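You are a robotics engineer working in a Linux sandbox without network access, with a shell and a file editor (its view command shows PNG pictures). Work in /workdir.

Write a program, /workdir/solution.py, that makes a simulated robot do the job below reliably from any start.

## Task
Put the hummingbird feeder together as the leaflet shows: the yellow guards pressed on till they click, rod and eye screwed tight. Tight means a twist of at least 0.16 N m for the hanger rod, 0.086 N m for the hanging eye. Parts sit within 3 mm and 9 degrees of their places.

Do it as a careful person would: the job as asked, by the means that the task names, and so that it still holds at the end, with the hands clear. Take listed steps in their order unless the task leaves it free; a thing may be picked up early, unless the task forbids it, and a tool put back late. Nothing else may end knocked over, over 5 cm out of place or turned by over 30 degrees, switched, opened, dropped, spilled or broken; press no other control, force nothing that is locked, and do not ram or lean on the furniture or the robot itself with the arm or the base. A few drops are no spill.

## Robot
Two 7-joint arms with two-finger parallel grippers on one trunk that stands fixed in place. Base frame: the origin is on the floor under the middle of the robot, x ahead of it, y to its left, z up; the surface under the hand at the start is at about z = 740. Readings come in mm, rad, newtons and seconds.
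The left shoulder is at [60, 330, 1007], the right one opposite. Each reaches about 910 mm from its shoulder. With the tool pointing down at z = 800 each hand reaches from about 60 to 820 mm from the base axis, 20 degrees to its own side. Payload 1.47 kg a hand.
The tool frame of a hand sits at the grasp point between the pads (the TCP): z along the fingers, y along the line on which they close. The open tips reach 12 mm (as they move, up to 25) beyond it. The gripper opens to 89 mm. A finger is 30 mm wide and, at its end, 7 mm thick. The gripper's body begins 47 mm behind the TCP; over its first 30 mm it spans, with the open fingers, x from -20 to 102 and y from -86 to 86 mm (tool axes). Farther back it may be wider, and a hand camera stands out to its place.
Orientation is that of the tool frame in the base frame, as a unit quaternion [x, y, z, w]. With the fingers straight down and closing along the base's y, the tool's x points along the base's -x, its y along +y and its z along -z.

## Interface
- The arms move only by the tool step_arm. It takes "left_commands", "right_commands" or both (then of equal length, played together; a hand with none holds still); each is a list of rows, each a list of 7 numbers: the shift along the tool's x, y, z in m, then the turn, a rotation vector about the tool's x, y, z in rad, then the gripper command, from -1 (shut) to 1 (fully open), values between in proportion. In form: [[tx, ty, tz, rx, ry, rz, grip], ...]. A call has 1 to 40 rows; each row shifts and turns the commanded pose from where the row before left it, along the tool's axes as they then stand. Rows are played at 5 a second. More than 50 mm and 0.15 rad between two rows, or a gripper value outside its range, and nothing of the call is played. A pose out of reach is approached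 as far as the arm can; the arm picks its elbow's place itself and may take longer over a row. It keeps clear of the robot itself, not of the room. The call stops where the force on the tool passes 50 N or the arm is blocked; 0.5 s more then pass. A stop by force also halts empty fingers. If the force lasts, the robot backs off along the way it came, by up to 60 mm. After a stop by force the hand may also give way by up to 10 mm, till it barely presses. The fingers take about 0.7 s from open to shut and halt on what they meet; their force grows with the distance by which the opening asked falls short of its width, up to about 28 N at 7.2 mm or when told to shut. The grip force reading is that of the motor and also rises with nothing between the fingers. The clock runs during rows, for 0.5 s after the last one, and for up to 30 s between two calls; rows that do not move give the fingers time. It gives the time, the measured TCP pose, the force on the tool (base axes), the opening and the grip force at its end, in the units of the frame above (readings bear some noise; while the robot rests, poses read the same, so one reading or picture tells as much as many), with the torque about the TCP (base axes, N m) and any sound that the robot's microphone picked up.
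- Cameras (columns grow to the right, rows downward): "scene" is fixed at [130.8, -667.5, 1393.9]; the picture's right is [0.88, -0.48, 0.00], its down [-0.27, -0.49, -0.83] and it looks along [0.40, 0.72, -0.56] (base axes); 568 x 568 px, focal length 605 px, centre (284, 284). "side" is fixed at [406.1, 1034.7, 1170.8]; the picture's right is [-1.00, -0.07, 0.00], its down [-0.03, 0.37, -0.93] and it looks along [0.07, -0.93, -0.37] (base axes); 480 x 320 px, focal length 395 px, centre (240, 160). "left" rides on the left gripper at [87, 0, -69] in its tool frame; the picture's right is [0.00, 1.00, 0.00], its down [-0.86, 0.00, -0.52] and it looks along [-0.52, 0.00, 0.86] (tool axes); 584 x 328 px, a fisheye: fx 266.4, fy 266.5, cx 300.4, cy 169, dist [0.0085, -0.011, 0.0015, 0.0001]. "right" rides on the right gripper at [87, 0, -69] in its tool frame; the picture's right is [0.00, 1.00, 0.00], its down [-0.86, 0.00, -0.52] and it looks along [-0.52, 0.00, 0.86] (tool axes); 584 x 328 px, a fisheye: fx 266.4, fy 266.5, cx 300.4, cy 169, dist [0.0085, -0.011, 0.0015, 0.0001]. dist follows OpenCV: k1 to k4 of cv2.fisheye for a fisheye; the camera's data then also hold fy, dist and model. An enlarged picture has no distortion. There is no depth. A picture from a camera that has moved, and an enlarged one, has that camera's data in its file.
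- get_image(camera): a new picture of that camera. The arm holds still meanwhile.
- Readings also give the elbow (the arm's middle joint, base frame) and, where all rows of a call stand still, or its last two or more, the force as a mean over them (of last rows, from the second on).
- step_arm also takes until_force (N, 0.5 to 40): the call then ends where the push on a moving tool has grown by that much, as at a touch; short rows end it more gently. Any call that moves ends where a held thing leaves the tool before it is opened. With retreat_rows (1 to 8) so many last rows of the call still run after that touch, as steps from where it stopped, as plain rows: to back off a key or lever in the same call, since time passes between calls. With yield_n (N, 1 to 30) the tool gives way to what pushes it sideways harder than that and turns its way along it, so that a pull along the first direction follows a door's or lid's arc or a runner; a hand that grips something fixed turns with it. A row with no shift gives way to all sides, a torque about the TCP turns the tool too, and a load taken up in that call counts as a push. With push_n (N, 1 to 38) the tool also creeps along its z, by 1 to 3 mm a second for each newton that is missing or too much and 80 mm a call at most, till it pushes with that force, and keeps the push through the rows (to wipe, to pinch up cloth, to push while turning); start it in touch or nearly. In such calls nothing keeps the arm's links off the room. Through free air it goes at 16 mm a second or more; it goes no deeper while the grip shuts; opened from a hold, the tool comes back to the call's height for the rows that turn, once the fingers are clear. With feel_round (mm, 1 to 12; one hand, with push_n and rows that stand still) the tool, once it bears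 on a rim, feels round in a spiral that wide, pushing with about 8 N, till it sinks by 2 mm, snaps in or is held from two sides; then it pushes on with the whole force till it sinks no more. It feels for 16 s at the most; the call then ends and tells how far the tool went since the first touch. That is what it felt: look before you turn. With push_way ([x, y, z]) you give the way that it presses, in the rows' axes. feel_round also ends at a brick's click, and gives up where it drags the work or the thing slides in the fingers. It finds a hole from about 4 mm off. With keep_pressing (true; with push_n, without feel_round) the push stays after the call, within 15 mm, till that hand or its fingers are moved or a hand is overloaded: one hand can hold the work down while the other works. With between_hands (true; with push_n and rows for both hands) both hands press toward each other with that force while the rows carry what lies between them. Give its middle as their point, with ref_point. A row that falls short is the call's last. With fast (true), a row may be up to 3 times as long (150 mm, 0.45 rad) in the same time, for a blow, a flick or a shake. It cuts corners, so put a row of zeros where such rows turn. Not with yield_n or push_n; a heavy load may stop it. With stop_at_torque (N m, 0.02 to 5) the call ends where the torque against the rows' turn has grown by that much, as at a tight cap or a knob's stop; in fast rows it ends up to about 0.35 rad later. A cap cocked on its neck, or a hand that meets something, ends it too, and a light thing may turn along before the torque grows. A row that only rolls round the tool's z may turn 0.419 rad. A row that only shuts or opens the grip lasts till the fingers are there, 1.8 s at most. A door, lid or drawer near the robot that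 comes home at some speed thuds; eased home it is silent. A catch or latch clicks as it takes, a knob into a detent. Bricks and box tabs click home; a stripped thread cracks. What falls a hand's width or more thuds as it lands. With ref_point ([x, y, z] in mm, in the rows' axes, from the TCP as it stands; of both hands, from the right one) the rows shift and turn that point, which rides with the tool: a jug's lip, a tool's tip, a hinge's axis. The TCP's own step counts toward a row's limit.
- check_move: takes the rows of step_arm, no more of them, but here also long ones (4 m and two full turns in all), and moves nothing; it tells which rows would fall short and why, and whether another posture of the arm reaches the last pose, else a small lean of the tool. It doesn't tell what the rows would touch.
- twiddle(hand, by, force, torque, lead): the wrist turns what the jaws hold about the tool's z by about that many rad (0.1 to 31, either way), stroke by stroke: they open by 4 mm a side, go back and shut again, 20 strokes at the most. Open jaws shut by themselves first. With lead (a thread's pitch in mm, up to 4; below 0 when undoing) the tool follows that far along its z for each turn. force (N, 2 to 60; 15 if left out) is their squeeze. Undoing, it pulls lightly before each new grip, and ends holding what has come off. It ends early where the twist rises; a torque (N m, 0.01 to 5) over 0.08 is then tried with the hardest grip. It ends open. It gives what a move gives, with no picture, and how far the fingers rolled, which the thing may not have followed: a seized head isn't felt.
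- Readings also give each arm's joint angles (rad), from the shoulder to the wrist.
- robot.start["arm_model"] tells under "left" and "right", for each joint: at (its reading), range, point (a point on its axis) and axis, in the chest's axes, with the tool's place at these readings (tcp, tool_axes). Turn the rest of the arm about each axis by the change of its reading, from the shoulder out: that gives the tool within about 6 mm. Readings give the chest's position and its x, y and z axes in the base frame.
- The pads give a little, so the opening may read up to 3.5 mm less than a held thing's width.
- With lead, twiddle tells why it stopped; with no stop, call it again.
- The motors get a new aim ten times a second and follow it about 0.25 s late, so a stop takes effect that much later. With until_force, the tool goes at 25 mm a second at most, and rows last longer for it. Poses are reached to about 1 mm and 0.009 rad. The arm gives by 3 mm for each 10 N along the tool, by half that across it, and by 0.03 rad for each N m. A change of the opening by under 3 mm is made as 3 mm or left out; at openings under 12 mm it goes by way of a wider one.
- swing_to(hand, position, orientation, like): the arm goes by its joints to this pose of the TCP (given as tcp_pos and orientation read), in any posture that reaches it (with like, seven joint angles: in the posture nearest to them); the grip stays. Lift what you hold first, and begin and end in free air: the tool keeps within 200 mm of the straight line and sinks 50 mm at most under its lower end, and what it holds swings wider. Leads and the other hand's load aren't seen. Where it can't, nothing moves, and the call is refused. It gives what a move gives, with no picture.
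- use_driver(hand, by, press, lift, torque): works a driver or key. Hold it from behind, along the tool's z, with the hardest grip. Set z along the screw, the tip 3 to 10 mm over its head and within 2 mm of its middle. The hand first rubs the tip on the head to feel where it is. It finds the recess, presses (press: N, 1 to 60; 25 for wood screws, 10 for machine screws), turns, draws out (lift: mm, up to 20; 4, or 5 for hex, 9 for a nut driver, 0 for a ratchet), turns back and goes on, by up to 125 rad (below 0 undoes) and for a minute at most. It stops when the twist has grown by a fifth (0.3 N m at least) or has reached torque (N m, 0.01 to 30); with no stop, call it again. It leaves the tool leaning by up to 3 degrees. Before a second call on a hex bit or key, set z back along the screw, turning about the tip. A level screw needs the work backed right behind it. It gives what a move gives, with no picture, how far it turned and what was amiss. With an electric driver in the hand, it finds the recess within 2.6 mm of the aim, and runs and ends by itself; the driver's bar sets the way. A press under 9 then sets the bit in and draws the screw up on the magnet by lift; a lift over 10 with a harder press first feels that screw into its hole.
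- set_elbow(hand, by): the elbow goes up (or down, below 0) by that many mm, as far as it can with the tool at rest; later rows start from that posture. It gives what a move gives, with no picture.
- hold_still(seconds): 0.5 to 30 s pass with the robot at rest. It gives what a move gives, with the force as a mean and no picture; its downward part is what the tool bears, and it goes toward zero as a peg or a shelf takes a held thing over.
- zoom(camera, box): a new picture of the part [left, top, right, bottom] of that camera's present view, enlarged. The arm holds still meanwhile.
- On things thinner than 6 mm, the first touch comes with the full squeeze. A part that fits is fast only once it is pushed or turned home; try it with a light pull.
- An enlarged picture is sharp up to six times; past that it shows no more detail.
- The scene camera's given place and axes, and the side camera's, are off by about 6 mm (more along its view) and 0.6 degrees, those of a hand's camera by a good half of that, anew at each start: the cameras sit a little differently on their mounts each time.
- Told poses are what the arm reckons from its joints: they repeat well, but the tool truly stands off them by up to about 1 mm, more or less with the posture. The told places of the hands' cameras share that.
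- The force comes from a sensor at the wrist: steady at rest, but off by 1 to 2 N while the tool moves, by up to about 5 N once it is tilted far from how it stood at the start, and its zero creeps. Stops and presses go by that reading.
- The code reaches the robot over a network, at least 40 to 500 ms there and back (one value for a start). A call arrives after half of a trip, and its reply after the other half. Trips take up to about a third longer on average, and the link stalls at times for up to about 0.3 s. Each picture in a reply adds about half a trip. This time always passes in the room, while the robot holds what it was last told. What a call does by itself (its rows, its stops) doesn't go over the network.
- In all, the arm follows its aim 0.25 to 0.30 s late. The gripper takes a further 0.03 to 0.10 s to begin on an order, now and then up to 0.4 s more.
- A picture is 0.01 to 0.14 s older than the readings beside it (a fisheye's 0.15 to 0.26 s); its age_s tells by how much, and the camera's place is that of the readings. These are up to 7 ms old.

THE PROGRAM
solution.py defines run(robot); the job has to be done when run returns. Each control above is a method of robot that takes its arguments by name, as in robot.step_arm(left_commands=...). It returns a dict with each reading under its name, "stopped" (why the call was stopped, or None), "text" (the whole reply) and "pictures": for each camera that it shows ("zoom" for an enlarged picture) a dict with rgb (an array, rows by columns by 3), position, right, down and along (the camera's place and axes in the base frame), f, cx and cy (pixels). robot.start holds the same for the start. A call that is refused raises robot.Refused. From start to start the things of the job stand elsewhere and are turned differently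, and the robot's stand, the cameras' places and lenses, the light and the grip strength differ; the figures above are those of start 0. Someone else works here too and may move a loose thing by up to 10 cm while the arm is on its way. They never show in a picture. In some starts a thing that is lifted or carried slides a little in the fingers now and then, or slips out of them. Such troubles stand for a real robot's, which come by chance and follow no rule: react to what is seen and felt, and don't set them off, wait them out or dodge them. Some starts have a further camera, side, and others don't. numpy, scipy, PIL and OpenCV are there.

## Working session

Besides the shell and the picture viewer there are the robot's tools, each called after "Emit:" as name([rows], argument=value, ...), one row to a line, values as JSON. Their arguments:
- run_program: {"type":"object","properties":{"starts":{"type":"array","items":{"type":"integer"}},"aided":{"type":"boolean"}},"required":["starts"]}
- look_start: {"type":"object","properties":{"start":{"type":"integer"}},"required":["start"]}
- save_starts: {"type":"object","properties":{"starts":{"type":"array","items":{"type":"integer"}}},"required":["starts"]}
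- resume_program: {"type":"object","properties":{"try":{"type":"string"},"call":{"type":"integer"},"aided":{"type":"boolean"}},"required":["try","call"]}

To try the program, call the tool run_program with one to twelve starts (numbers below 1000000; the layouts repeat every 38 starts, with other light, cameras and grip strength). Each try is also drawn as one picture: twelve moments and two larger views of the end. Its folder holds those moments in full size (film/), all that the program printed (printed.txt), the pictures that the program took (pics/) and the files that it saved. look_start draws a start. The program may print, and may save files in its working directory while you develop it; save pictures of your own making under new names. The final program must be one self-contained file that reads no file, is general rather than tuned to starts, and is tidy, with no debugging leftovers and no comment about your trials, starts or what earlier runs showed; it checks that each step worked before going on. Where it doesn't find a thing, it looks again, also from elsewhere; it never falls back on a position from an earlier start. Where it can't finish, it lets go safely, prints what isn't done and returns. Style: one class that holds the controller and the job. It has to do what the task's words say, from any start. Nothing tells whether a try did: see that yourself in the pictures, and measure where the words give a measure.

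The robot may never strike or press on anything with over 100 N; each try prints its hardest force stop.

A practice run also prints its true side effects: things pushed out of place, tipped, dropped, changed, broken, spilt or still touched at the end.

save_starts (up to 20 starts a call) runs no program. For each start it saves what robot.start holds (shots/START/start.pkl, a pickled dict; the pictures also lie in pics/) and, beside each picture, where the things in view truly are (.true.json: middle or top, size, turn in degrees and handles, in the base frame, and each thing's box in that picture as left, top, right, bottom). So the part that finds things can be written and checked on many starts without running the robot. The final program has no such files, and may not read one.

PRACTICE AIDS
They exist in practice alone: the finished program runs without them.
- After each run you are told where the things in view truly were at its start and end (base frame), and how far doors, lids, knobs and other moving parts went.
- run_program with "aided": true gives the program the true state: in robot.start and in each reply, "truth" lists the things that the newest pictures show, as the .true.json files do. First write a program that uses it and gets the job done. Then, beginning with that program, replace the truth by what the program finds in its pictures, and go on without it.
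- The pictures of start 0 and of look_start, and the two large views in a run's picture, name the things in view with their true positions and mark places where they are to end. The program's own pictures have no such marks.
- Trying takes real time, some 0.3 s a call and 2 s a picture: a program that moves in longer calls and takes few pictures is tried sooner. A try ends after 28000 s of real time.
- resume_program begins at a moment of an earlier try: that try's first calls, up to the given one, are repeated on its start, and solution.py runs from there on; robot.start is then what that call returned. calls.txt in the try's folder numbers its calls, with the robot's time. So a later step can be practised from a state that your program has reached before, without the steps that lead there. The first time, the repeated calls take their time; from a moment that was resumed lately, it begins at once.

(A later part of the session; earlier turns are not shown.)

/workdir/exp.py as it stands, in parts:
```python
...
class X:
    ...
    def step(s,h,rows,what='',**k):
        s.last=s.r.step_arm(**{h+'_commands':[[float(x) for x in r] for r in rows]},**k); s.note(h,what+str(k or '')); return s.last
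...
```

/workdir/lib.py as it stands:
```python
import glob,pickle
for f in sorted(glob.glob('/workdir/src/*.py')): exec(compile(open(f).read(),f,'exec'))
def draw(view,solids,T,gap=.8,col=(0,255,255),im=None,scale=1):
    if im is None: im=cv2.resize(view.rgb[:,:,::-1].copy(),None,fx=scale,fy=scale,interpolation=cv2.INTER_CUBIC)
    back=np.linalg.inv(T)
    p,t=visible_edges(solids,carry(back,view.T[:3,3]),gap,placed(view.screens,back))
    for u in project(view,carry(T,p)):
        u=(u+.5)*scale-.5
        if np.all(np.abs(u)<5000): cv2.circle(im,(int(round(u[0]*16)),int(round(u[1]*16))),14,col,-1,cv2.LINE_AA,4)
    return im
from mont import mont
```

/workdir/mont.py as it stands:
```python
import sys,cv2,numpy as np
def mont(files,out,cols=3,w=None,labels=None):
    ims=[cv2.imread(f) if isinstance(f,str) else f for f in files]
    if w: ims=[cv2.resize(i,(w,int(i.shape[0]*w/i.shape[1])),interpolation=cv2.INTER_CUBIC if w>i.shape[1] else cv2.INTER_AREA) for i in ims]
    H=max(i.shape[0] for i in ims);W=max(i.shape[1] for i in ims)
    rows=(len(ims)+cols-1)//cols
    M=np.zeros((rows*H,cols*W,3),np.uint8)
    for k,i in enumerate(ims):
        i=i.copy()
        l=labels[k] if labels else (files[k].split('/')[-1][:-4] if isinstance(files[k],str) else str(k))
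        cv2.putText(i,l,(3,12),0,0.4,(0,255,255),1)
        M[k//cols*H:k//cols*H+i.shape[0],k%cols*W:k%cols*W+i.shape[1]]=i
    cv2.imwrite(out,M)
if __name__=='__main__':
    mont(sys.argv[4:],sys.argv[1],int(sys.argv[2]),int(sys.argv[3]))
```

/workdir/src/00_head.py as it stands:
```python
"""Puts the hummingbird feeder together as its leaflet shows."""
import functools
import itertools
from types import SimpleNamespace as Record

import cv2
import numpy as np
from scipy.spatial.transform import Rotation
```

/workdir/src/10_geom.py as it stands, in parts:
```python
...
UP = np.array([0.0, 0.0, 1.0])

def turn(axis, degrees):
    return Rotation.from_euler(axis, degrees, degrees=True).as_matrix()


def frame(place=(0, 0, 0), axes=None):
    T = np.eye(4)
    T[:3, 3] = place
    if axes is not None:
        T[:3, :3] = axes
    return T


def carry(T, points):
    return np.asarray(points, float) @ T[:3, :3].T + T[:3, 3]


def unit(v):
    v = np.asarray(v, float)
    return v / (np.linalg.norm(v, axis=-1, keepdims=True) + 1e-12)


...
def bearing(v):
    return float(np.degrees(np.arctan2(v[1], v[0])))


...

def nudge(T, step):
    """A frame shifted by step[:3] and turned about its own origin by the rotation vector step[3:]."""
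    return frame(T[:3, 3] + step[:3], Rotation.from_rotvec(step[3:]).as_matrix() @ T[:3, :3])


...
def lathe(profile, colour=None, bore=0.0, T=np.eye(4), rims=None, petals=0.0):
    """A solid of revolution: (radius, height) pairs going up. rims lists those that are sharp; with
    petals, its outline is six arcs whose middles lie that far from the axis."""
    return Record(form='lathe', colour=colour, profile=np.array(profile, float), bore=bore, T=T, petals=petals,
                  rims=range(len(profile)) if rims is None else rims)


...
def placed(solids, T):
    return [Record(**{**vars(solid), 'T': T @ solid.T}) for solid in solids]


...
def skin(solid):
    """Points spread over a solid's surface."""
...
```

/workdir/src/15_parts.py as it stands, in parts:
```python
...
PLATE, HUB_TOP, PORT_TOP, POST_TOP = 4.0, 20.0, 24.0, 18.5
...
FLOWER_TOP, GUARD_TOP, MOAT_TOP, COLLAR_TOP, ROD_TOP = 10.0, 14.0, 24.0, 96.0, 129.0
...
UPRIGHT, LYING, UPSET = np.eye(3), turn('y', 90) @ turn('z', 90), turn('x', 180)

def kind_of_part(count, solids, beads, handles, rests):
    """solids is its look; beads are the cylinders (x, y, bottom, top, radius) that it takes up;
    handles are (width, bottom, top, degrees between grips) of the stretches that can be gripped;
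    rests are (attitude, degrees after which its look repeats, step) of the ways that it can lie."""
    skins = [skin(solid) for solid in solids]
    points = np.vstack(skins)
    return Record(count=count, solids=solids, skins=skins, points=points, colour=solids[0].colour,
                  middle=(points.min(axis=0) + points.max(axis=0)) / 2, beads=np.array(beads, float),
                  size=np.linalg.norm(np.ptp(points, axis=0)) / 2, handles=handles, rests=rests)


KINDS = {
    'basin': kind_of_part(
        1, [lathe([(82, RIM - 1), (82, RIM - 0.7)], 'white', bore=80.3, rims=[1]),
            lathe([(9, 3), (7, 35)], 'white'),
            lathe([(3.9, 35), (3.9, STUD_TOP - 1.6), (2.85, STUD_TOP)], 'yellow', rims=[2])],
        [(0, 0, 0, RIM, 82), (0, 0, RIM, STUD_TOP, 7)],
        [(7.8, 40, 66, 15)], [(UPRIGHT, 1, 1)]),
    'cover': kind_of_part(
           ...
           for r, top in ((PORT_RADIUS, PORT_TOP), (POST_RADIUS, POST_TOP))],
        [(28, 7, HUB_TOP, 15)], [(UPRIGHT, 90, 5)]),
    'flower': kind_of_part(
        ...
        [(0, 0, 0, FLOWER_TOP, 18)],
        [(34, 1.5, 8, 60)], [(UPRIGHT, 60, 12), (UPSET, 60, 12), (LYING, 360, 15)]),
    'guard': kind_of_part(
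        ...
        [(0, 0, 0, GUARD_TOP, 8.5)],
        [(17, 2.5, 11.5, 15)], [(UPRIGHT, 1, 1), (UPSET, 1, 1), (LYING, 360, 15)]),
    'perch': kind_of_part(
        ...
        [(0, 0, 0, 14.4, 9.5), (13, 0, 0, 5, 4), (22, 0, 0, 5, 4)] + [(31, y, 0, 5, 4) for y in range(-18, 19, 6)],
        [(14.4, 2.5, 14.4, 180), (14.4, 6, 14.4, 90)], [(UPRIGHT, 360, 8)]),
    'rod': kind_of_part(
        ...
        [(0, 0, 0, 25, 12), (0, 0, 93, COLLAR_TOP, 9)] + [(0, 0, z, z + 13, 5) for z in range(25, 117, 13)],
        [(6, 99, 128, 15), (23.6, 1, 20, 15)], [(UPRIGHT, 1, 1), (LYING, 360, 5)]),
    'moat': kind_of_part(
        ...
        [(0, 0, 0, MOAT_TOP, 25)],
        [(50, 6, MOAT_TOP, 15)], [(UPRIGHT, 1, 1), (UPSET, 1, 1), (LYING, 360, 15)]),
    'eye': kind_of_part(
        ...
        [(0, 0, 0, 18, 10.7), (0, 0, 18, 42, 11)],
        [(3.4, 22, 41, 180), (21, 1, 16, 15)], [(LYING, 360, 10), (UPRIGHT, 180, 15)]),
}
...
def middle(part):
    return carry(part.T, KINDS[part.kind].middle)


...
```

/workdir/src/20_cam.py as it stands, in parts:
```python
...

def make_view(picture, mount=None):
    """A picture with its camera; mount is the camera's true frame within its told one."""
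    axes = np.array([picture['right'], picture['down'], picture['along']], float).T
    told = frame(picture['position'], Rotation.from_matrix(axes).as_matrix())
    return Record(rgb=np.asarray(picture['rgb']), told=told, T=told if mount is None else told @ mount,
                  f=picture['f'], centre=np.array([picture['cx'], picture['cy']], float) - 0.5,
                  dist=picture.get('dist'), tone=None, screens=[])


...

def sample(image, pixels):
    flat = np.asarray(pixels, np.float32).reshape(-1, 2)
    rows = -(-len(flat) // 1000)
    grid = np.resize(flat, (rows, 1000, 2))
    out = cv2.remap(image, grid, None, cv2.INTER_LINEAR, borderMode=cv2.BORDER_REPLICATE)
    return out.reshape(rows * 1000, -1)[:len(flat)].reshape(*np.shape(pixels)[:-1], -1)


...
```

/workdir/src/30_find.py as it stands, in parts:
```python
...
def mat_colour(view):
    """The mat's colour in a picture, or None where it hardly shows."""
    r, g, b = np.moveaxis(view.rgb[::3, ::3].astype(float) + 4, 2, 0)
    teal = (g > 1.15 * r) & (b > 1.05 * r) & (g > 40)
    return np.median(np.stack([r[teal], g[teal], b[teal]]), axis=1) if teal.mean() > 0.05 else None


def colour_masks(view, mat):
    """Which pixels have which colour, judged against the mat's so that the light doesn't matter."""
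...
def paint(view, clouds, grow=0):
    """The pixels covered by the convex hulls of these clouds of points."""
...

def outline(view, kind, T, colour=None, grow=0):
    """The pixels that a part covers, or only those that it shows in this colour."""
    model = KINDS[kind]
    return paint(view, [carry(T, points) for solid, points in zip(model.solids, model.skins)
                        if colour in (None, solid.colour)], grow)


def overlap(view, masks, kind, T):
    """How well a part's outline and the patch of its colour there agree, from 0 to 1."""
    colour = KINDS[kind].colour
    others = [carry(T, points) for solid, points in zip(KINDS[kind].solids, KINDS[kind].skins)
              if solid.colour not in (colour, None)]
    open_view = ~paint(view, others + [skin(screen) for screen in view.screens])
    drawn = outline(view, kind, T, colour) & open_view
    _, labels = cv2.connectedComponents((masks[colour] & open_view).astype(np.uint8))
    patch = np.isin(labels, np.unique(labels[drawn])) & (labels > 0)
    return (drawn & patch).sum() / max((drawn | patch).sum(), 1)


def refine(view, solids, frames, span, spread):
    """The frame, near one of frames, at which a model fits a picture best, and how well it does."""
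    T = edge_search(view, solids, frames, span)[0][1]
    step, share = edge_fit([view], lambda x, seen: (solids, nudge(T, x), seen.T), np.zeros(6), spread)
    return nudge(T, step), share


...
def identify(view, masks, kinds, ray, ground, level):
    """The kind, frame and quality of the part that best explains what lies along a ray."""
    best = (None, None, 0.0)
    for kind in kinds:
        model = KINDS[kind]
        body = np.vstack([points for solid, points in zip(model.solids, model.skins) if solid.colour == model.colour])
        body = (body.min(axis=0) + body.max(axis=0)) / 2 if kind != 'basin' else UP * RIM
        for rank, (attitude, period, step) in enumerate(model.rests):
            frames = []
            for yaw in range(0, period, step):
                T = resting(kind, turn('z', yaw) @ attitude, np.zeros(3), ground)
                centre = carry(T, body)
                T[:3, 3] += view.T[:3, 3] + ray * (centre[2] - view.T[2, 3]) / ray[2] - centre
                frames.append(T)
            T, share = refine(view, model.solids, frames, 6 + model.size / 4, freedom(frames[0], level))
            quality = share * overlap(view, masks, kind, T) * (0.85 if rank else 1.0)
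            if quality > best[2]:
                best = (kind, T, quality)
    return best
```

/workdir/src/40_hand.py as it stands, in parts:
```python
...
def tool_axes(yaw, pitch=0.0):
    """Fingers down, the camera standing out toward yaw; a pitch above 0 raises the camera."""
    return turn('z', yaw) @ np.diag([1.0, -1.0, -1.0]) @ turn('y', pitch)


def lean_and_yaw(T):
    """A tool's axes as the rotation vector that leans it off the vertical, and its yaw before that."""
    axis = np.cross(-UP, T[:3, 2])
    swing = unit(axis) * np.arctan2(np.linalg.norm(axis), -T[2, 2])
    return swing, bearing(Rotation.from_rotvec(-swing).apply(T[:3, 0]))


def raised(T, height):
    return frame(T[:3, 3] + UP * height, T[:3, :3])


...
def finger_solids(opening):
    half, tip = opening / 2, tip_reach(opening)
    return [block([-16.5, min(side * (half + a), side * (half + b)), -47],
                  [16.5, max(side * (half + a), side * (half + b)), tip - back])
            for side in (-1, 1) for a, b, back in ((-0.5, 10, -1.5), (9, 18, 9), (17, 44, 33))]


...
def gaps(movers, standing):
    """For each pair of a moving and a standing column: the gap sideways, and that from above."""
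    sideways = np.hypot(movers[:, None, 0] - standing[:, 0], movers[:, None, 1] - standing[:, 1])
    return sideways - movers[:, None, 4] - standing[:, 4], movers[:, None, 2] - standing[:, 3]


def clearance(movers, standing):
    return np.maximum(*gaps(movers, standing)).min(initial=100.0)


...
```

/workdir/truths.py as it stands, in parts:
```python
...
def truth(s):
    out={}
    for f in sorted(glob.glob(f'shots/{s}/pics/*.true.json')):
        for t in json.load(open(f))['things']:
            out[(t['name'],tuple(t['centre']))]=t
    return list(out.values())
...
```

```bash
cd /workdir; python3 - <<'E'
import re
p='src/00_head.py'; s=open(p).read()
s=s.replace("import numpy as np\n","import numpy as np\nfrom scipy.optimize import least_squares\n"); open(p,'w').write(s)

p='src/10_geom.py'; s=open(p).read()
s=s.replace('''def nudge(T, step):
    """A frame shifted by step[:3] and turned about its own origin by the rotation vector step[3:]."""
    return frame(T[:3, 3] + step[:3], Rotation.from_rotvec(step[3:]).as_matrix() @ T[:3, :3])
''','''def nudge(T, step, axes=np.eye(3)):
    """A frame shifted by step[:3] and turned about its origin by the rotation vector step[3:], along axes."""
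    return frame(T[:3, 3] + axes @ step[:3], Rotation.from_rotvec(axes @ step[3:]).as_matrix() @ T[:3, :3])


def shifted(T, vector):
    return frame(T[:3, 3] + vector, T[:3, :3])


def raised(T, height):
    return shifted(T, UP * height)


def swung(T, centre, degrees):
    """A frame turned about the vertical through centre."""
    return frame(centre, turn('z', degrees)) @ frame(-centre) @ T
''')
s=s.replace('''def turn(axis, degrees):
    return Rotation.from_euler(axis, degrees, degrees=True).as_matrix()
''','''def turn(axis, degrees):
    return cv2.Rodrigues(np.radians(degrees) * np.eye(3)['xyz'.index(axis)])[0]
''')
open(p,'w').write(s)

p='src/15_parts.py'; s=open(p).read()
s=s.replace('''def kind_of_part(count, solids, beads, handles, rests):''','''def kind_of_part(count, solids, beads, handles, rests, rights):''')
s=s.replace('''ways that it can lie."""''','''ways that it can lie;
    rights is the lean, in degrees, from which it safely falls back upright."""''')
s=s.replace('''    return Record(count=count, solids=solids, skins=skins, points=points, colour=solids[0].colour,''','''    hulls = [skin(lathe([(r, low), (r, high)], T=frame([x, y, 0]))) for x, y, low, high, r in beads]
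    return Record(count=count, solids=solids, skins=skins, points=points, hulls=hulls, colour=solids[0].colour,''')
s=s.replace("handles=handles, rests=rests)","handles=handles, rests=rests, rights=rights)")
for a,b in (("[(7.8, 40, 66, 15)], [(UPRIGHT, 1, 1)])",8),("[(28, 7, HUB_TOP, 15)], [(UPRIGHT, 90, 5)])",8),("(UPSET, 60, 12), (LYING, 360, 15)])",30),("[(17, 2.5, 11.5, 15)], [(UPRIGHT, 1, 1), (UPSET, 1, 1), (LYING, 360, 15)])",22),("[(UPRIGHT, 360, 8)])",18),("(LYING, 360, 5)])",3),("[(50, 6, MOAT_TOP, 15)], [(UPRIGHT, 1, 1), (UPSET, 1, 1), (LYING, 360, 15)])",30),("(UPRIGHT, 180, 15)])",19)):
    assert a in s,a
    s=s.replace(a,a[:-1]+f", {b})")
open(p,'w').write(s)

p='src/20_cam.py'; s=open(p).read()
s=s.replace('''def make_view(picture, mount=None):
    """A picture with its camera; mount is the camera's true frame within its told one."""''','''def make_view(picture, floor, mount):
    """A picture with its camera, in heights above floor; mount is the camera's true frame within its told one."""''')
s=s.replace("told = frame(picture['position'], Rot","told = frame(picture['position'] - UP * floor, Rot")
s=s.replace("T=told if mount is None else told @ mount,","T=told @ mount,")
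s=s.replace('''def sample(image''','''def all_pixels(view):
    return np.dstack(np.indices(view.rgb.shape[:2])[::-1])


def sample(image''')
open(p,'w').write(s)

p='src/30_find.py'; s=open(p).read()
s=s.replace('''def refine(view, solids, frames, span, spread):''','''def refine(view, solids, frames, span, spread, axes=np.eye(3)):''')
s=s.replace("(solids, nudge(T, x), seen.T), np.zeros(6), spread)\n    return nudge(T, step), share","(solids, nudge(T, x, axes), seen.T), np.zeros(6), spread)\n    return nudge(T, step, axes), share")
s=s.replace('''def outline(view, kind, T, colour=None, grow=0):
    """The pixels that a part covers, or only those that it shows in this colour."""
    model = KINDS[kind]
    return paint(view, [carry(T, points) for solid, points in zip(model.solids, model.skins)
                        if colour in (None, solid.colour)], grow)
''','''def outline(view, kind, T):
    """The pixels that a part covers with its main colour."""
    model = KINDS[kind]
    return paint(view, [carry(T, points) for solid, points in zip(model.solids, model.skins)
                        if solid.colour == model.colour])


def surroundings(view, part, margin):
    """The pixels within margin mm of all that a part takes up."""
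    grow = int(np.ceil(margin * view.f / np.linalg.norm(middle(part) - view.T[:3, 3])))
    return paint(view, [carry(part.T, hull) for hull in KINDS[part.kind].hulls], grow)
''')
s=s.replace("outline(view, kind, T, colour) & open_view","outline(view, kind, T) & open_view")
s=s.replace('''            if quality > best[2]:
                best = (kind, T, quality)
''','''            if quality > best[2]:
                best = (kind, T, quality)
            if quality > 0.65:
                return best
''')
open(p,'w').write(s)

p='src/40_hand.py'; s=open(p).read()
s=s.replace('''def lean_and_yaw(T):
    """A tool's axes as the rotation vector that leans it off the vertical, and its yaw before that."""
    axis = np.cross(-UP, T[:3, 2])
    swing = unit(axis) * np.arctan2(np.linalg.norm(axis), -T[2, 2])
    return swing, bearing(Rotation.from_rotvec(-swing).apply(T[:3, 0]))


def raised(T, height):
    return frame(T[:3, 3] + UP * height, T[:3, :3])
''','''def tool_swing(T):
    """The rotation vector that leans a tool off the vertical."""
    axis = np.cross(-UP, T[:3, 2])
    return unit(axis) * np.arctan2(np.linalg.norm(axis), -T[2, 2])


def tool_yaw(T):
    """A tool's yaw once its swing is taken out."""
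    return bearing(T[:2, 0] + T[:2, 2] * T[2, 0] / (1 - T[2, 2]))
''')
s=s.replace('''    return np.maximum(*gaps(movers, standing)).min(initial=100.0)''','''    """The least gap between two sets of columns; one from above counts more, as heights are better known."""
    sideways, above = gaps(movers, standing)
    return np.maximum(sideways, 5 * above).min(initial=100.0)''')
open(p,'w').write(s)
E
python3 - <<'E'
import os; os.chdir('/workdir')
from lib import *
from truths import truth
np.set_printoptions(precision=2,suppress=True)
for h in('left','right'):
    M=pickle.load(open(f'm_{h}.pkl','rb')); print(M[:3,3],np.degrees(Rotation.from_matrix(M[:3,:3]).as_rotvec()))
for s in range(38):
    for t in truth(s):
        if t['tilt'] or t['foot_top_z'][0]!=746: print(s,t['name'],t['centre'],t['yaw'],t['tilt'],t['foot_top_z'])
T=frame(axes=Rotation.from_rotvec([.5,.6,0]).as_matrix()@tool_axes(77)); print(tool_yaw(T),tool_swing(T))
E
```

```text
[-0.22  2.08  1.43] [ 0.17 -0.29 -0.05]
[ 2.27 -2.22 -1.38] [ 0.04 -0.05 -0.09]
1 bee guard [682.0, -431.0, 748.0] 170.0 86 [737.0, 760.0]
5 bee guard [705.0, -569.0, 748.0] 178.0 88 [737.0, 760.0]
6 feeder perch [443.0, 524.0, 753.0] 28.0 11 [740.0, 766.0]
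9 feeder perch [361.0, 382.0, 750.0] 9.0 10 [738.0, 763.0]
20 port flower [641.0, -513.0, 750.0] 158.0 19 [738.0, 762.0]
23 feeder perch [547.0, 479.0, 752.0] 10.0 10 [740.0, 764.0]
23 port flower [760.0, -419.0, 749.0] 95.0 14 [740.0, 758.0]
25 feeder perch [417.0, 385.0, 751.0] -13.0 9 [740.0, 762.0]
26 feeder perch [467.0, 384.0, 753.0] -92.0 16 [740.0, 766.0]
28 ant moat [701.0, -517.0, 757.0] 42.0 12 [738.0, 776.0]
29 port flower [649.0, -462.0, 751.0] -34.0 20 [738.0, 764.0]
34 feeder perch [467.0, 357.0, 752.0] 55.0 8 [740.0, 763.0]
35 feeder perch [472.0, 430.0, 752.0] 129.0 9 [740.0, 764.0]
36 feeder perch [488.0, 476.0, 752.0] 146.0 9 [740.0, 765.0]
37 feeder perch [454.0, 529.0, 752.0] 11.0 10 [740.0, 764.0]
77.0 [ 0.5  0.6 -0. ]
```

```bash
cd /workdir; cat > t5.py <<'E'
from lib import *
out=[]
for d in sorted(glob.glob('runs/009_*'))[:3]:
    O=pickle.load(open(d+'/out.pkl','rb'))
    for o in (O[1],O[3]):
        v=make_view(o['pic'],746,np.eye(4)); m=colour_masks(v,mat_colour(v))
        im=np.zeros_like(v.rgb)
        for k,c in dict(mat=(90,70,0),red=(0,0,255),yellow=(0,255,255),white=(255,255,255),black=(255,0,255)).items(): im[m[k]]=c
        F=paint(v,[skin(s) for s in placed(finger_solids(o['last'][o['hand']+'_gripper_width']),raised(o['tool'],-746))],3)
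        im[F]=im[F]//2+np.array([0,100,0],np.uint8)
        out+=[v.rgb[:,:,::-1],im]
mont(out,'v/a.png',4,440)
E
python3 t5.py
```

```text
(no output)
```

View /workdir/v/a.png

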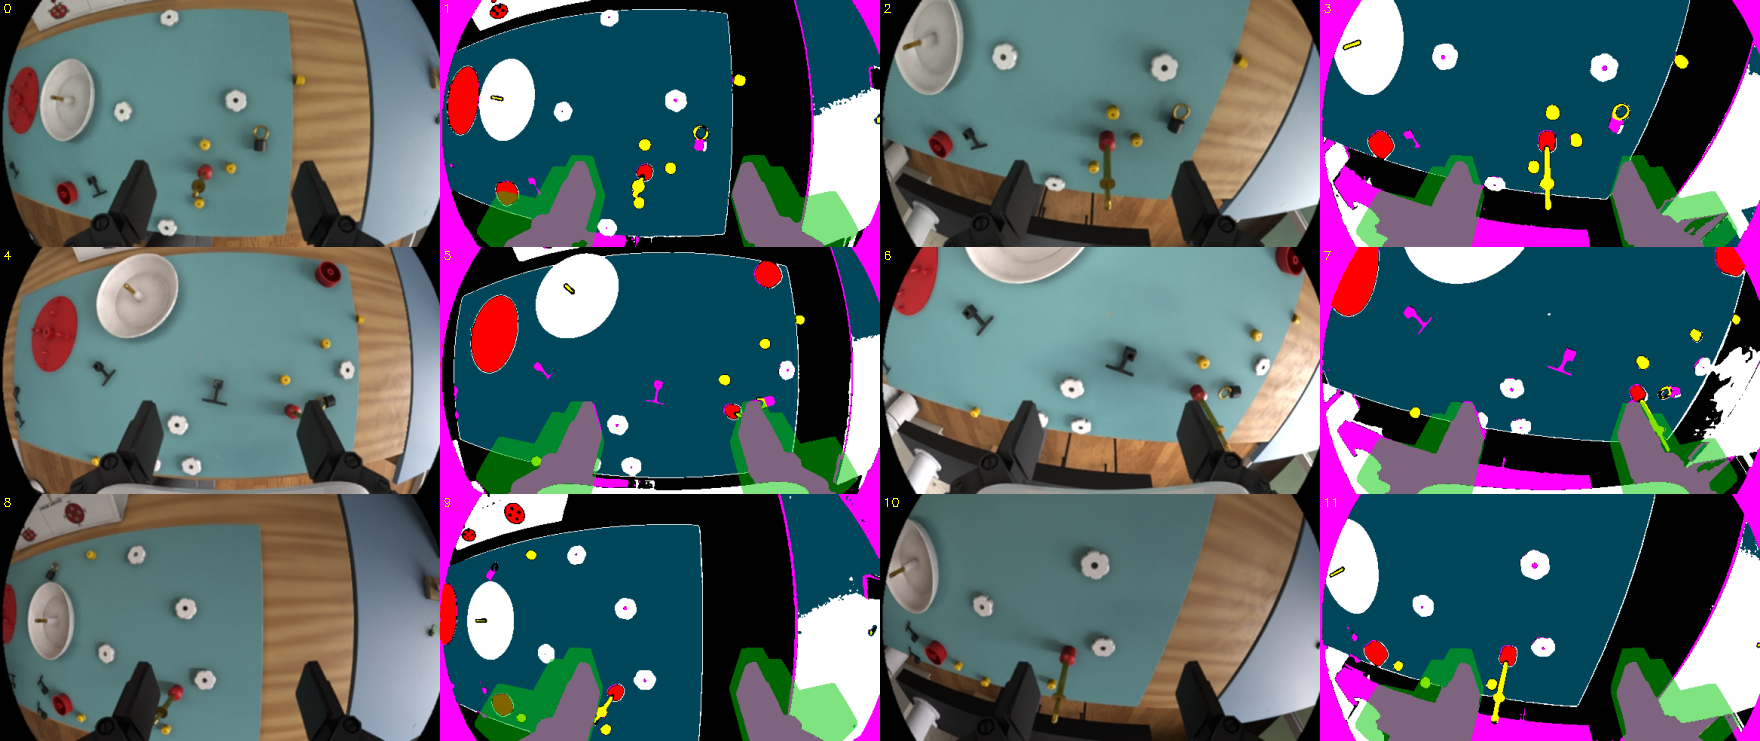

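Emit:
run_program(starts=[0], aided=true)

```text
start 0: the program ran to its end; ended at 248 s after 174 calls; force stops 0; side effects: none; picture: runs/014_start0/film.png
truly, at the start (base frame, mm): feeder basin middle [615.0, 76.0, 780.0], turned 96.0 degrees; feeder cover middle [636.0, 305.0, 758.0], turned 159.0 degrees; port flower middle [520.0, -67.0, 751.0], turned -20.0 degrees; feeder perch middle [467.0, 519.0, 753.0], turned 20.0 degrees; port flower middle [647.0, -190.0, 751.0], turned -33.0 degrees; feeder perch middle [460.0, 151.0, 753.0], turned -132.0 degrees; port flower middle [745.0, 6.0, 751.0], turned -46.0 degrees; feeder perch middle [460.0, 349.0, 753.0], turned -88.0 degrees; port flower middle [667.0, -330.0, 751.0], turned -156.0 degrees; feeder perch middle [598.0, 468.0, 753.0], turned 142.0 degrees; ant moat middle [455.0, -222.0, 758.0], turned -100.0 degrees; bee guard middle [783.0, 145.0, 753.0], turned 19.0 degrees; bee guard middle [435.0, 10.0, 753.0], turned -48.0 degrees; bee guard middle [654.0, -71.0, 753.0], turned 92.0 degrees; bee guard middle [767.0, -188.0, 753.0], turned 157.0 degrees; hanger rod middle [530.0, -210.0, 810.0], turned 0.0 degrees
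truly, at the end (base frame, mm): feeder basin middle [535.0, -60.0, 780.0], turned 146.0 degrees; feeder cover middle [535.0, -60.0, 794.0], turned 135.0 degrees; port flower middle [583.0, -269.0, 751.0], turned -69.0 degrees; feeder perch middle [467.0, 519.0, 753.0], turned 20.0 degrees; port flower middle [647.0, -190.0, 751.0], turned -33.0 degrees; feeder perch middle [460.0, 151.0, 753.0], turned -132.0 degrees; port flower middle [745.0, 6.0, 751.0], turned -46.0 degrees; feeder perch middle [460.0, 349.0, 753.0], turned -88.0 degrees; port flower middle [667.0, -330.0, 751.0], turned -156.0 degrees; feeder perch middle [598.0, 468.0, 753.0], turned 142.0 degrees; ant moat middle [455.0, -222.0, 758.0], turned -100.0 degrees; bee guard middle [783.0, 145.0, 753.0], turned 19.0 degrees; bee guard middle [435.0, 10.0, 753.0], turned -48.0 degrees; bee guard middle [654.0, -71.0, 753.0], turned 92.0 degrees; hanger rod middle [530.0, -210.0, 810.0], turned 0.0 degrees; hanging eye middle [484.0, 79.0, 757.0], turned 124.0 degrees
[121] Setback: the basin is not where it was.
```

```bash
cd /workdir; grep -v "^ *[0-9]* [LR] t" runs/014_start0/log.txt | cut -c1-200
```

```text
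 ==== step 1 look_round () call 2 cpu 1 real 6
 > survey
  > scan right
   11 identify ['moat', 'rod'] True -> rod [ 527.47 -209.56   -0.  ] yaw -0 lean 0 q 0.69 rod [530.0, -210.0] y0.0 t0 z[  0. 129.]
   12 identify ['moat', 'rod'] True -> moat [ 452.81 -221.61   -0.03] yaw -0 lean 0 q 0.67 moat [455.0, -222.0] y-100.0 t0 z[ 0. 24.]
   13 identify ['flower'] True -> flower [741.26   5.27  -0.43] yaw 44 lean 0 q 0.67 flower [745.0, 6.0] y-46.0 t0 z[ 0. 10.]
   14 identify ['flower'] True -> flower [ 663.9  -329.09   -0.42] yaw 53 lean 0 q 0.68 flower [667.0, -330.0] y-156.0 t0 z[ 0. 10.]
   15 identify ['basin'] True -> basin [612.74  77.73  -2.19] yaw -20 lean 0 q 0.54 basin [615.0, 76.0] y96.0 t0 z[ 0. 68.]
   16 identify ['flower'] True -> flower [ 643.96 -189.63   -0.42] yaw -2 lean 0 q 0.77 flower [647.0, -190.0] y-33.0 t0 z[ 0. 10.]
   17 identify ['flower'] True -> flower [517.44 -67.23  -0.41] yaw 10 lean 0 q 0.70 flower [520.0, -67.0] y-20.0 t0 z[ 0. 10.]
   18 identify ['perch', 'eye'] True -> perch [466.7  158.79   0.02] yaw -132 lean 0 q 0.74 perch [460.0, 151.0] y-132.0 t0 z[ 0. 15.]
   19 identify ['perch', 'eye'] True -> eye [464.24  65.56  10.42] yaw 124 lean 90 q 0.71 
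   20 identify ['guard'] True -> guard [ 762.65 -187.82    0.1 ] yaw 0 lean 0 q 0.91 guard [767.0, -188.0] y157.0 t0 z[ 0. 14.]
   21 identify ['guard'] True -> guard [778.32 141.98   0.12] yaw 0 lean 0 q 0.49 guard [783.0, 145.0] y19.0 t0 z[ 0. 14.]
   22 identify ['guard'] True -> guard [650.58 -71.71   0.11] yaw 0 lean 0 q 0.78 guard [654.0, -71.0] y92.0 t0 z[ 0. 14.]
  > scan left
   26 identify ['cover'] True -> cover [638.38 302.86  -0.5 ] yaw 69 lean 0 q 0.84 cover [636.0, 305.0] y159.0 t0 z[ 0. 23.]
   27 identify ['perch', 'eye'] True -> perch [610.68 457.87  -0.01] yaw 141 lean 0 q 0.64 perch [598.0, 468.0] y142.0 t0 z[ 0. 15.]
   28 identify ['perch', 'eye'] False -> perch [456.62 517.68  -6.24] yaw 20 lean 2 q 0.58 perch [467.0, 519.0] y20.0 t0 z[ 0. 15.]
   29 identify ['perch', 'eye'] True -> perch [461.52 360.31   0.  ] yaw -88 lean 0 q 0.50 perch [460.0, 349.0] y-88.0 t0 z[ 0. 15.]
  > scan left
   33 identify ['guard'] True -> guard [437.16   7.83   0.11] yaw 0 lean 0 q 0.81 guard [435.0, 10.0] y-48.0 t0 z[ 0. 14.]
    mat [ 400.32 -356.8 ] [828.44 514.45] 0.01543776225298643 missing [] strays []
 ==== step 2 g ('left',) call 33 cpu 8 real 72
 > touch_mat left
    mount [(array([0., 0., 0.]), array([0., 0., 0.])), (array([0., 0., 0.]), array([0., 0., 0.]))] {'left': np.float64(745.9413601349978), 'right': 746.0}
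 ==== step 3 g ('left',) call 37 cpu 8 real 84
 > calibrate left
  40 fit guard [433.48   9.74   0.11] d [-3.67  1.91 -0.  ] yaw 0.0 (+0.0) lean 0.0 share 0.95 guard [435.0, 10.0] y-48.0 t0 z[ 0. 14.]
  42 fit guard [434.61   7.7    0.11] d [-2.55 -0.13  0.  ] yaw 0.0 (-0.0) lean 0.0 share 0.95 guard [435.0, 10.0] y-48.0 t0 z[ 0. 14.]
  44 fit guard [436.19   7.29   0.1 ] d [-0.96 -0.54 -0.  ] yaw 0.0 (+0.0) lean 0.0 share 0.96 guard [435.0, 10.0] y-48.0 t0 z[ 0. 14.]
  46 fit guard [439.07   9.02   0.1 ] d [ 1.92  1.19 -0.01] yaw 0.0 (+0.0) lean 0.0 share 0.92 guard [435.0, 10.0] y-48.0 t0 z[ 0. 14.]
  48 fit guard [437.68  11.75   0.11] d [ 0.52  3.93 -0.  ] yaw 0.0 (+0.0) lean 0.0 share 0.97 guard [435.0, 10.0] y-48.0 t0 z[ 0. 14.]
    mount [(array([-0.63,  3.12,  0.98]), array([ 0.38, -0.18, -0.19])), (array([0., 0., 0.]), array([0., 0., 0.]))] {'left': np.float64(745.9413601349978), 'right': 746.0}
 ==== step 4 g ('right',) call 48 cpu 9 real 111
 > touch_mat right
    mount [(array([-0.63,  3.12,  0.98]), array([ 0.38, -0.18, -0.19])), (array([0., 0., 0.]), array([0., 0., 0.]))] {'left': np.float64(745.9413601349978), 'right': np.float64(745.5413601349978)}
 ==== step 5 g ('right',) call 54 cpu 9 real 130
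 > calibrate right
  57 fit guard [436.76  11.89   0.12] d [-0.4   4.06  0.01] yaw 0.0 (-0.0) lean 0.0 share 0.94 guard [435.0, 10.0] y-48.0 t0 z[ 0. 14.]
  59 fit guard [433.37  11.49   0.1 ] d [-3.79  3.66 -0.  ] yaw 0.0 (+0.0) lean 0.0 share 0.96 guard [435.0, 10.0] y-48.0 t0 z[ 0. 14.]
  61 fit guard [431.47   8.62   0.11] d [-5.69  0.79 -0.  ] yaw -0.0 (-0.0) lean 0.0 share 0.97 guard [435.0, 10.0] y-48.0 t0 z[ 0. 14.]
  63 fit guard [433.6    5.8    0.11] d [-3.55 -2.02  0.  ] yaw -0.0 (-0.0) lean 0.0 share 0.98 guard [435.0, 10.0] y-48.0 t0 z[ 0. 14.]
  65 fit guard [437.13   5.98   0.12] d [-0.02 -1.84  0.01] yaw 0.0 (-0.0) lean 0.0 share 0.98 guard [435.0, 10.0] y-48.0 t0 z[ 0. 14.]
    mount [(array([-0.63,  3.12,  0.98]), array([ 0.38, -0.18, -0.19])), (array([ 1.6 , -1.71, -0.99]), array([ 0.19,  0.16, -0.02]))] {'left': np.float64(745.9413601349978), 'right': np.float64(745.5
 ==== step 6 look_round () call 65 cpu 10 real 157
 > survey
  > scan right
   76 identify ['moat', 'rod'] True -> rod [ 530.08 -211.83   -0.  ] yaw -0 lean 0 q 0.81 rod [530.0, -210.0] y0.0 t0 z[  0. 129.]
   77 identify ['moat', 'rod'] True -> moat [ 455.25 -223.99   -0.05] yaw -0 lean 0 q 0.86 moat [455.0, -222.0] y-100.0 t0 z[ 0. 24.]
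   78 identify ['flower'] True -> flower [744.74   3.95  -0.39] yaw 45 lean 0 q 0.68 flower [745.0, 6.0] y-46.0 t0 z[ 0. 10.]
   79 identify ['flower'] True -> flower [ 667.33 -332.02   -0.39] yaw 53 lean 0 q 0.73 flower [667.0, -330.0] y-156.0 t0 z[ 0. 10.]
   80 identify ['basin'] True -> basin [615.78  76.11  -1.83] yaw 12 lean 0 q 0.53 basin [615.0, 76.0] y96.0 t0 z[ 0. 68.]
   81 identify ['flower'] True -> flower [ 647.12 -191.75   -0.4 ] yaw -2 lean 0 q 0.79 flower [647.0, -190.0] y-33.0 t0 z[ 0. 10.]
   82 identify ['flower'] True -> flower [520.03 -69.12  -0.41] yaw 10 lean 0 q 0.72 flower [520.0, -67.0] y-20.0 t0 z[ 0. 10.]
   83 identify ['perch', 'eye'] True -> perch [469.18 156.85  -0.02] yaw -132 lean 0 q 0.70 perch [460.0, 151.0] y-132.0 t0 z[ 0. 15.]
   84 identify ['perch', 'eye'] True -> eye [466.8   63.62  10.44] yaw 124 lean 90 q 0.70 
   85 identify ['guard'] True -> guard [ 766.66 -189.84    0.11] yaw -0 lean 0 q 0.88 guard [767.0, -188.0] y157.0 t0 z[ 0. 14.]
   86 identify ['guard'] True -> guard [782.06 141.27   0.12] yaw 0 lean 0 q 0.56 guard [783.0, 145.0] y19.0 t0 z[ 0. 14.]
   87 identify ['guard'] True -> guard [653.78 -73.23   0.11] yaw -0 lean 0 q 0.78 guard [654.0, -71.0] y92.0 t0 z[ 0. 14.]
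  > scan left
   91 identify ['cover'] True -> cover [637.52 304.78  -0.54] yaw 69 lean 0 q 0.85 cover [636.0, 305.0] y159.0 t0 z[ 0. 23.]
   92 identify ['perch', 'eye'] True -> perch [609.46 459.56  -0.01] yaw 142 lean 0 q 0.63 perch [598.0, 468.0] y142.0 t0 z[ 0. 15.]
   93 identify ['perch', 'eye'] False -> perch [490.84 525.42   0.53] yaw -160 lean 6 q 0.16 perch [467.0, 519.0] y20.0 t0 z[ 0. 15.]
   94 identify ['perch', 'eye'] False -> perch [456.92 511.94   1.04] yaw 21 lean 3 q 0.70 perch [467.0, 519.0] y20.0 t0 z[ 0. 15.]
  > scan left
   98 identify ['perch', 'eye'] True -> perch [460.06 361.88   0.01] yaw -87 lean 0 q 0.47 perch [460.0, 349.0] y-88.0 t0 z[ 0. 15.]
   99 identify ['guard'] True -> guard [436.5    9.82   0.11] yaw 0 lean 0 q 0.82 guard [435.0, 10.0] y-48.0 t0 z[ 0. 14.]
    mat [ 402.91 -359.78] [828.76 516.38] -0.05944061279296876 missing [] strays []
 ==== step 7 place_basin () call 99 cpu 18 real 232
 > shift flower@[520. -69.  -0.]
  > pick plan(right flower cost 5.9 yaw 10 pitch 0 h0 -> [ 583. -270.   26.] yaw -38 pitch 0)
   > scan right
    104 identify ['perch', 'eye'] False -> eye [401.02 -55.16  10.82] yaw -89 lean 90 q 0.23 
   105 fit flower [519.77 -68.11  -0.39] d [-0.26  1.01  0.02] yaw 10.2 (-0.1) lean 0.0 share 0.87 flower [520.0, -67.0] y-20.0 t0 z[ 0. 10.]
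  > set_down plan(right flower cost 5.9 yaw 10 pitch -0 h0 -> [ 583. -270.   26.] yaw -38 pitch 0)
   116 identify ['flower'] True -> flower [ 582.38 -269.99   -0.39] yaw 22 lean 0 q 0.77 flower [583.0, -269.0] y-69.0 t0 z[ 0. 10.]
 > shift basin@[616.  76.  -2.] .
  > pick plan(left basin cost 2.7 yaw -18 pitch 0 h0 -> [533. -60.  62.] yaw -40 pitch -0)
   > scan left
   121 fit basin [614.31  76.09  -1.85] d [-1.48 -0.02 -0.02] yaw 11.7 (+0.0) lean 0.0 share 0.38 basin [615.0, 76.0] y96.0 t0 z[ 0. 68.]
 PRINT Setback: the basin is not where it was.
 > recover
  > let_go
  > survey
   > scan left
    128 identify ['basin'] True -> basin [615.96  74.82  -2.8 ] yaw -0 lean 0 q 0.44 basin [615.0, 76.0] y96.0 t0 z[ 0. 68.]
   > scan right
 > shift basin@[616.  75.  -3.] .
  > pick plan(left basin cost 2.8 yaw -90 pitch 0 h0 -> [533. -60.  62.] yaw -40 pitch 0)
   > scan left
   137 fit basin [616.3   77.82  -2.73] d [0.34 3.01 0.06] yaw -0.1 (-0.0) lean 0.0 share 0.44 basin [615.0, 76.0] y96.0 t0 z[ 0. 68.]
  > set_down plan(left basin cost 2.8 yaw -90 pitch -0 h0 -> [533. -60.  62.] yaw -40 pitch 0)
   146 identify ['basin'] True -> basin [534.55 -60.05  -3.01] yaw 0 lean 0 q 0.43 basin [535.0, -60.0] y146.0 t0 z[ 0. 68.]
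 ==== step 8 add ('cover', 1) call 146 cpu 28 real 378
 > pick plan(left cover cost 3.4 yaw -6 pitch 0 h0 -> [535. -60.  68.] yaw -30 pitch -0)
  > scan left
  152 fit cover [636.6  305.12  -0.68] d [-0.91  0.34 -0.14] yaw 69.5 (+0.0) lean 0.0 share 0.71 cover [636.0, 305.0] y159.0 t0 z[ 0. 23.]
 > put_on left .
  158 fit cover [593.46  41.29  82.25] d [-0.07  0.26 -0.07] yaw 45.0 (-0.1) lean 0.3 share 0.77 cover [593.0, 41.0] y135.0 t0 z[ 82. 107.]
  159 fit feeder [536.65 -59.88  -0.  ] d [ 2.1   0.17 -0.  ] yaw 45.0 (+0.0) lean 0.0 share 0.54 basin [535.0, -60.0] y146.0 t0 z[ 0. 68.]
  165 fit cover [595.97  41.3   83.66] d [ 0.11  0.02 -0.19] yaw 44.1 (-0.8) lean 0.9 share 0.76 cover [595.0, 41.0] y134.0 t2 z[ 81. 111.]
  166 fit feeder [536.74 -59.91  -0.  ] d [ 0.09 -0.03 -0.  ] yaw 45.0 (-0.0) lean 0.0 share 0.48 basin [535.0, -60.0] y146.0 t0 z[ 0. 68.]
 > check_seat left cover@[537. -60.  36.]
  173 fit feeder [536.23 -59.73  -0.  ] d [-0.51  0.18 -0.  ] yaw 44.9 (-0.1) lean 0.0 share 0.79 basin [535.0, -60.0] y146.0 t0 z[ 0. 68.] | cover [535.0, -60.0] y135.0 t0 z[36. 60.]
  174 fit cover [536.17 -59.77  35.65] d [-0.05 -0.03 -0.05] yaw 44.8 (-0.1) lean 0.0 share 0.70 basin [535.0, -60.0] y146.0 t0 z[ 0. 68.] | cover [535.0, -60.0] y135.0 t0 z[36. 60.]
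 ==== step 9 add ('flower', 1) call 174 cpu 30 real 463
 ==== end call 174 cpu 30 real 463
```

```bash
cd /workdir; R=runs/014_start0; python3 mont.py v/a.png 4 400 $R/f0080_id_basin.jpg $R/f0121_basin.jpg $R/f0146_id_basin.jpg $R/f0159_feeder.jpg $R/f0158_cover.jpg $R/f0104_id_eye.jpg $R/f0093_id_perch.jpg $R/f0098_id_perch.jpg; sed -n '/put_on/,$p' $R/log.txt | grep "^ *[0-9]* [LR] t" | cut -c1-220; ls $R/pics | head -5; ls $R/pics | wc -l; head -c 600 $R/calls.txt
```

```text
  157 L t226 n10  [593.4  41.  114.5] e [ 0.1 -0.1 -0.2] y-30 q-23 F [-0.  -0.3 -0.5] Mz 0.0 w 26.8 
  160 L t229 n6  [537.1 -60.9 114.2] e [ 0.3 -0.7 -0.5] y-30 q-12 F [ 0.   0.  -0.5] Mz 0.0 w 26.8 
  161 L t230 n4  [537.  -60.2 101.8] e [ 0.2 -0.  -0.4] y-30 q-12 F [ 0.1 -0.  -0.7] Mz 0.02 w 26.8 
  162 L t232 n19 {'until_force': 4.0} [536.6 -60.2  98.2] e [-0.2 -0.  32.3] y-30 q-12 F [-0.1  0.  -0.5] Mz 0.02 w 26.8 stopped in row 4 (left hand): the force on the tool changed by as much as was asked
  163 L t233 n3  [537.8 -60.3 110.8] e [ 1.  -0.1  0.6] y-30 q-12 F [ 0.  -0.1 -0.6] Mz 0.01 w 26.8 
  164 L t235 n8  [595.8  41.  116.1] e [ 0.4 -0.   1.2] y-30 q-23 F [ 0.1  0.3 -0.5] Mz 0.01 w 26.8 
  167 L t238 n6  [536.8 -60.7 115.8] e [ 0.6 -0.8  0.9] y-29 q-10 F [-0.1  0.1 -0.7] Mz 0.0 w 26.8 
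  168 L t239 n4  [537.  -60.5 103. ] e [ 0.8 -0.6  0.6] y-29 q-11 F [ 0.2  0.1 -0.4] Mz 0.0 w 26.8 
  169 L t240 n2  [536.1 -60.  102.8] e [ 0.5 -0.5  0.8] y-29 q-11 F [ 0.  -0.1 -0.5] Mz 0.0 w 26.8 
  170 L t245 n19 {'until_force': 4.0} [535.9 -59.4  67.7] e [0.3 0.1 2. ] y-29 q-12 F [ 0.5 -0.1  1.6] Mz 0.02 w 26.8 
 171 L t246 n1  [535.7 -59.2  66.4] e [0.1 0.3 0.7] y-29 q-12 F [0.2 0.  0.9] Mz 0.0 w 40.0 
 172 L t248 n6  [535.2 -59.2 136.3] e [-0.4  0.3  0.6] y-29 q-10 F [-0.1  0.1  0.8] Mz 0.0 w 40.0 
000_left.json
000_left.png
000_right.json
000_right.png
000_scene.json
158
1 2.7 s step_arm
2 5.4 s step_arm
3 8.2 s step_arm
4 11.1 s step_arm
5 11.2 s get_image
6 13.3 s step_arm
7 15.7 s step_arm
8 15.9 s get_image
9 17.5 s step_arm
10 17.7 s get_image
11 17.9 s zoom
12 18.6 s zoom
13 18.9 s zoom
14 19.2 s zoom
15 19.5 s zoom
16 19.8 s zoom
17 20.1 s zoom
18 20.6 s zoom
19 21.4 s zoom
20 22.5 s zoom
21 22.7 s zoom
22 23.2 s zoom
23 25.4 s step_arm
24 28.0 s step_arm
25 28.1 s get_image
26 28.4 s zoom
27 29.5 s zoom
28 30.6 s zoom
29 31.8 s zoom
30 34.3 s step_arm
31 36.4 s step_arm
32 36.5 s get_image
33 36.8 s zoom
34 39.0 s step_arm
35 40.2 s step_arm
36 42.9 s 
```

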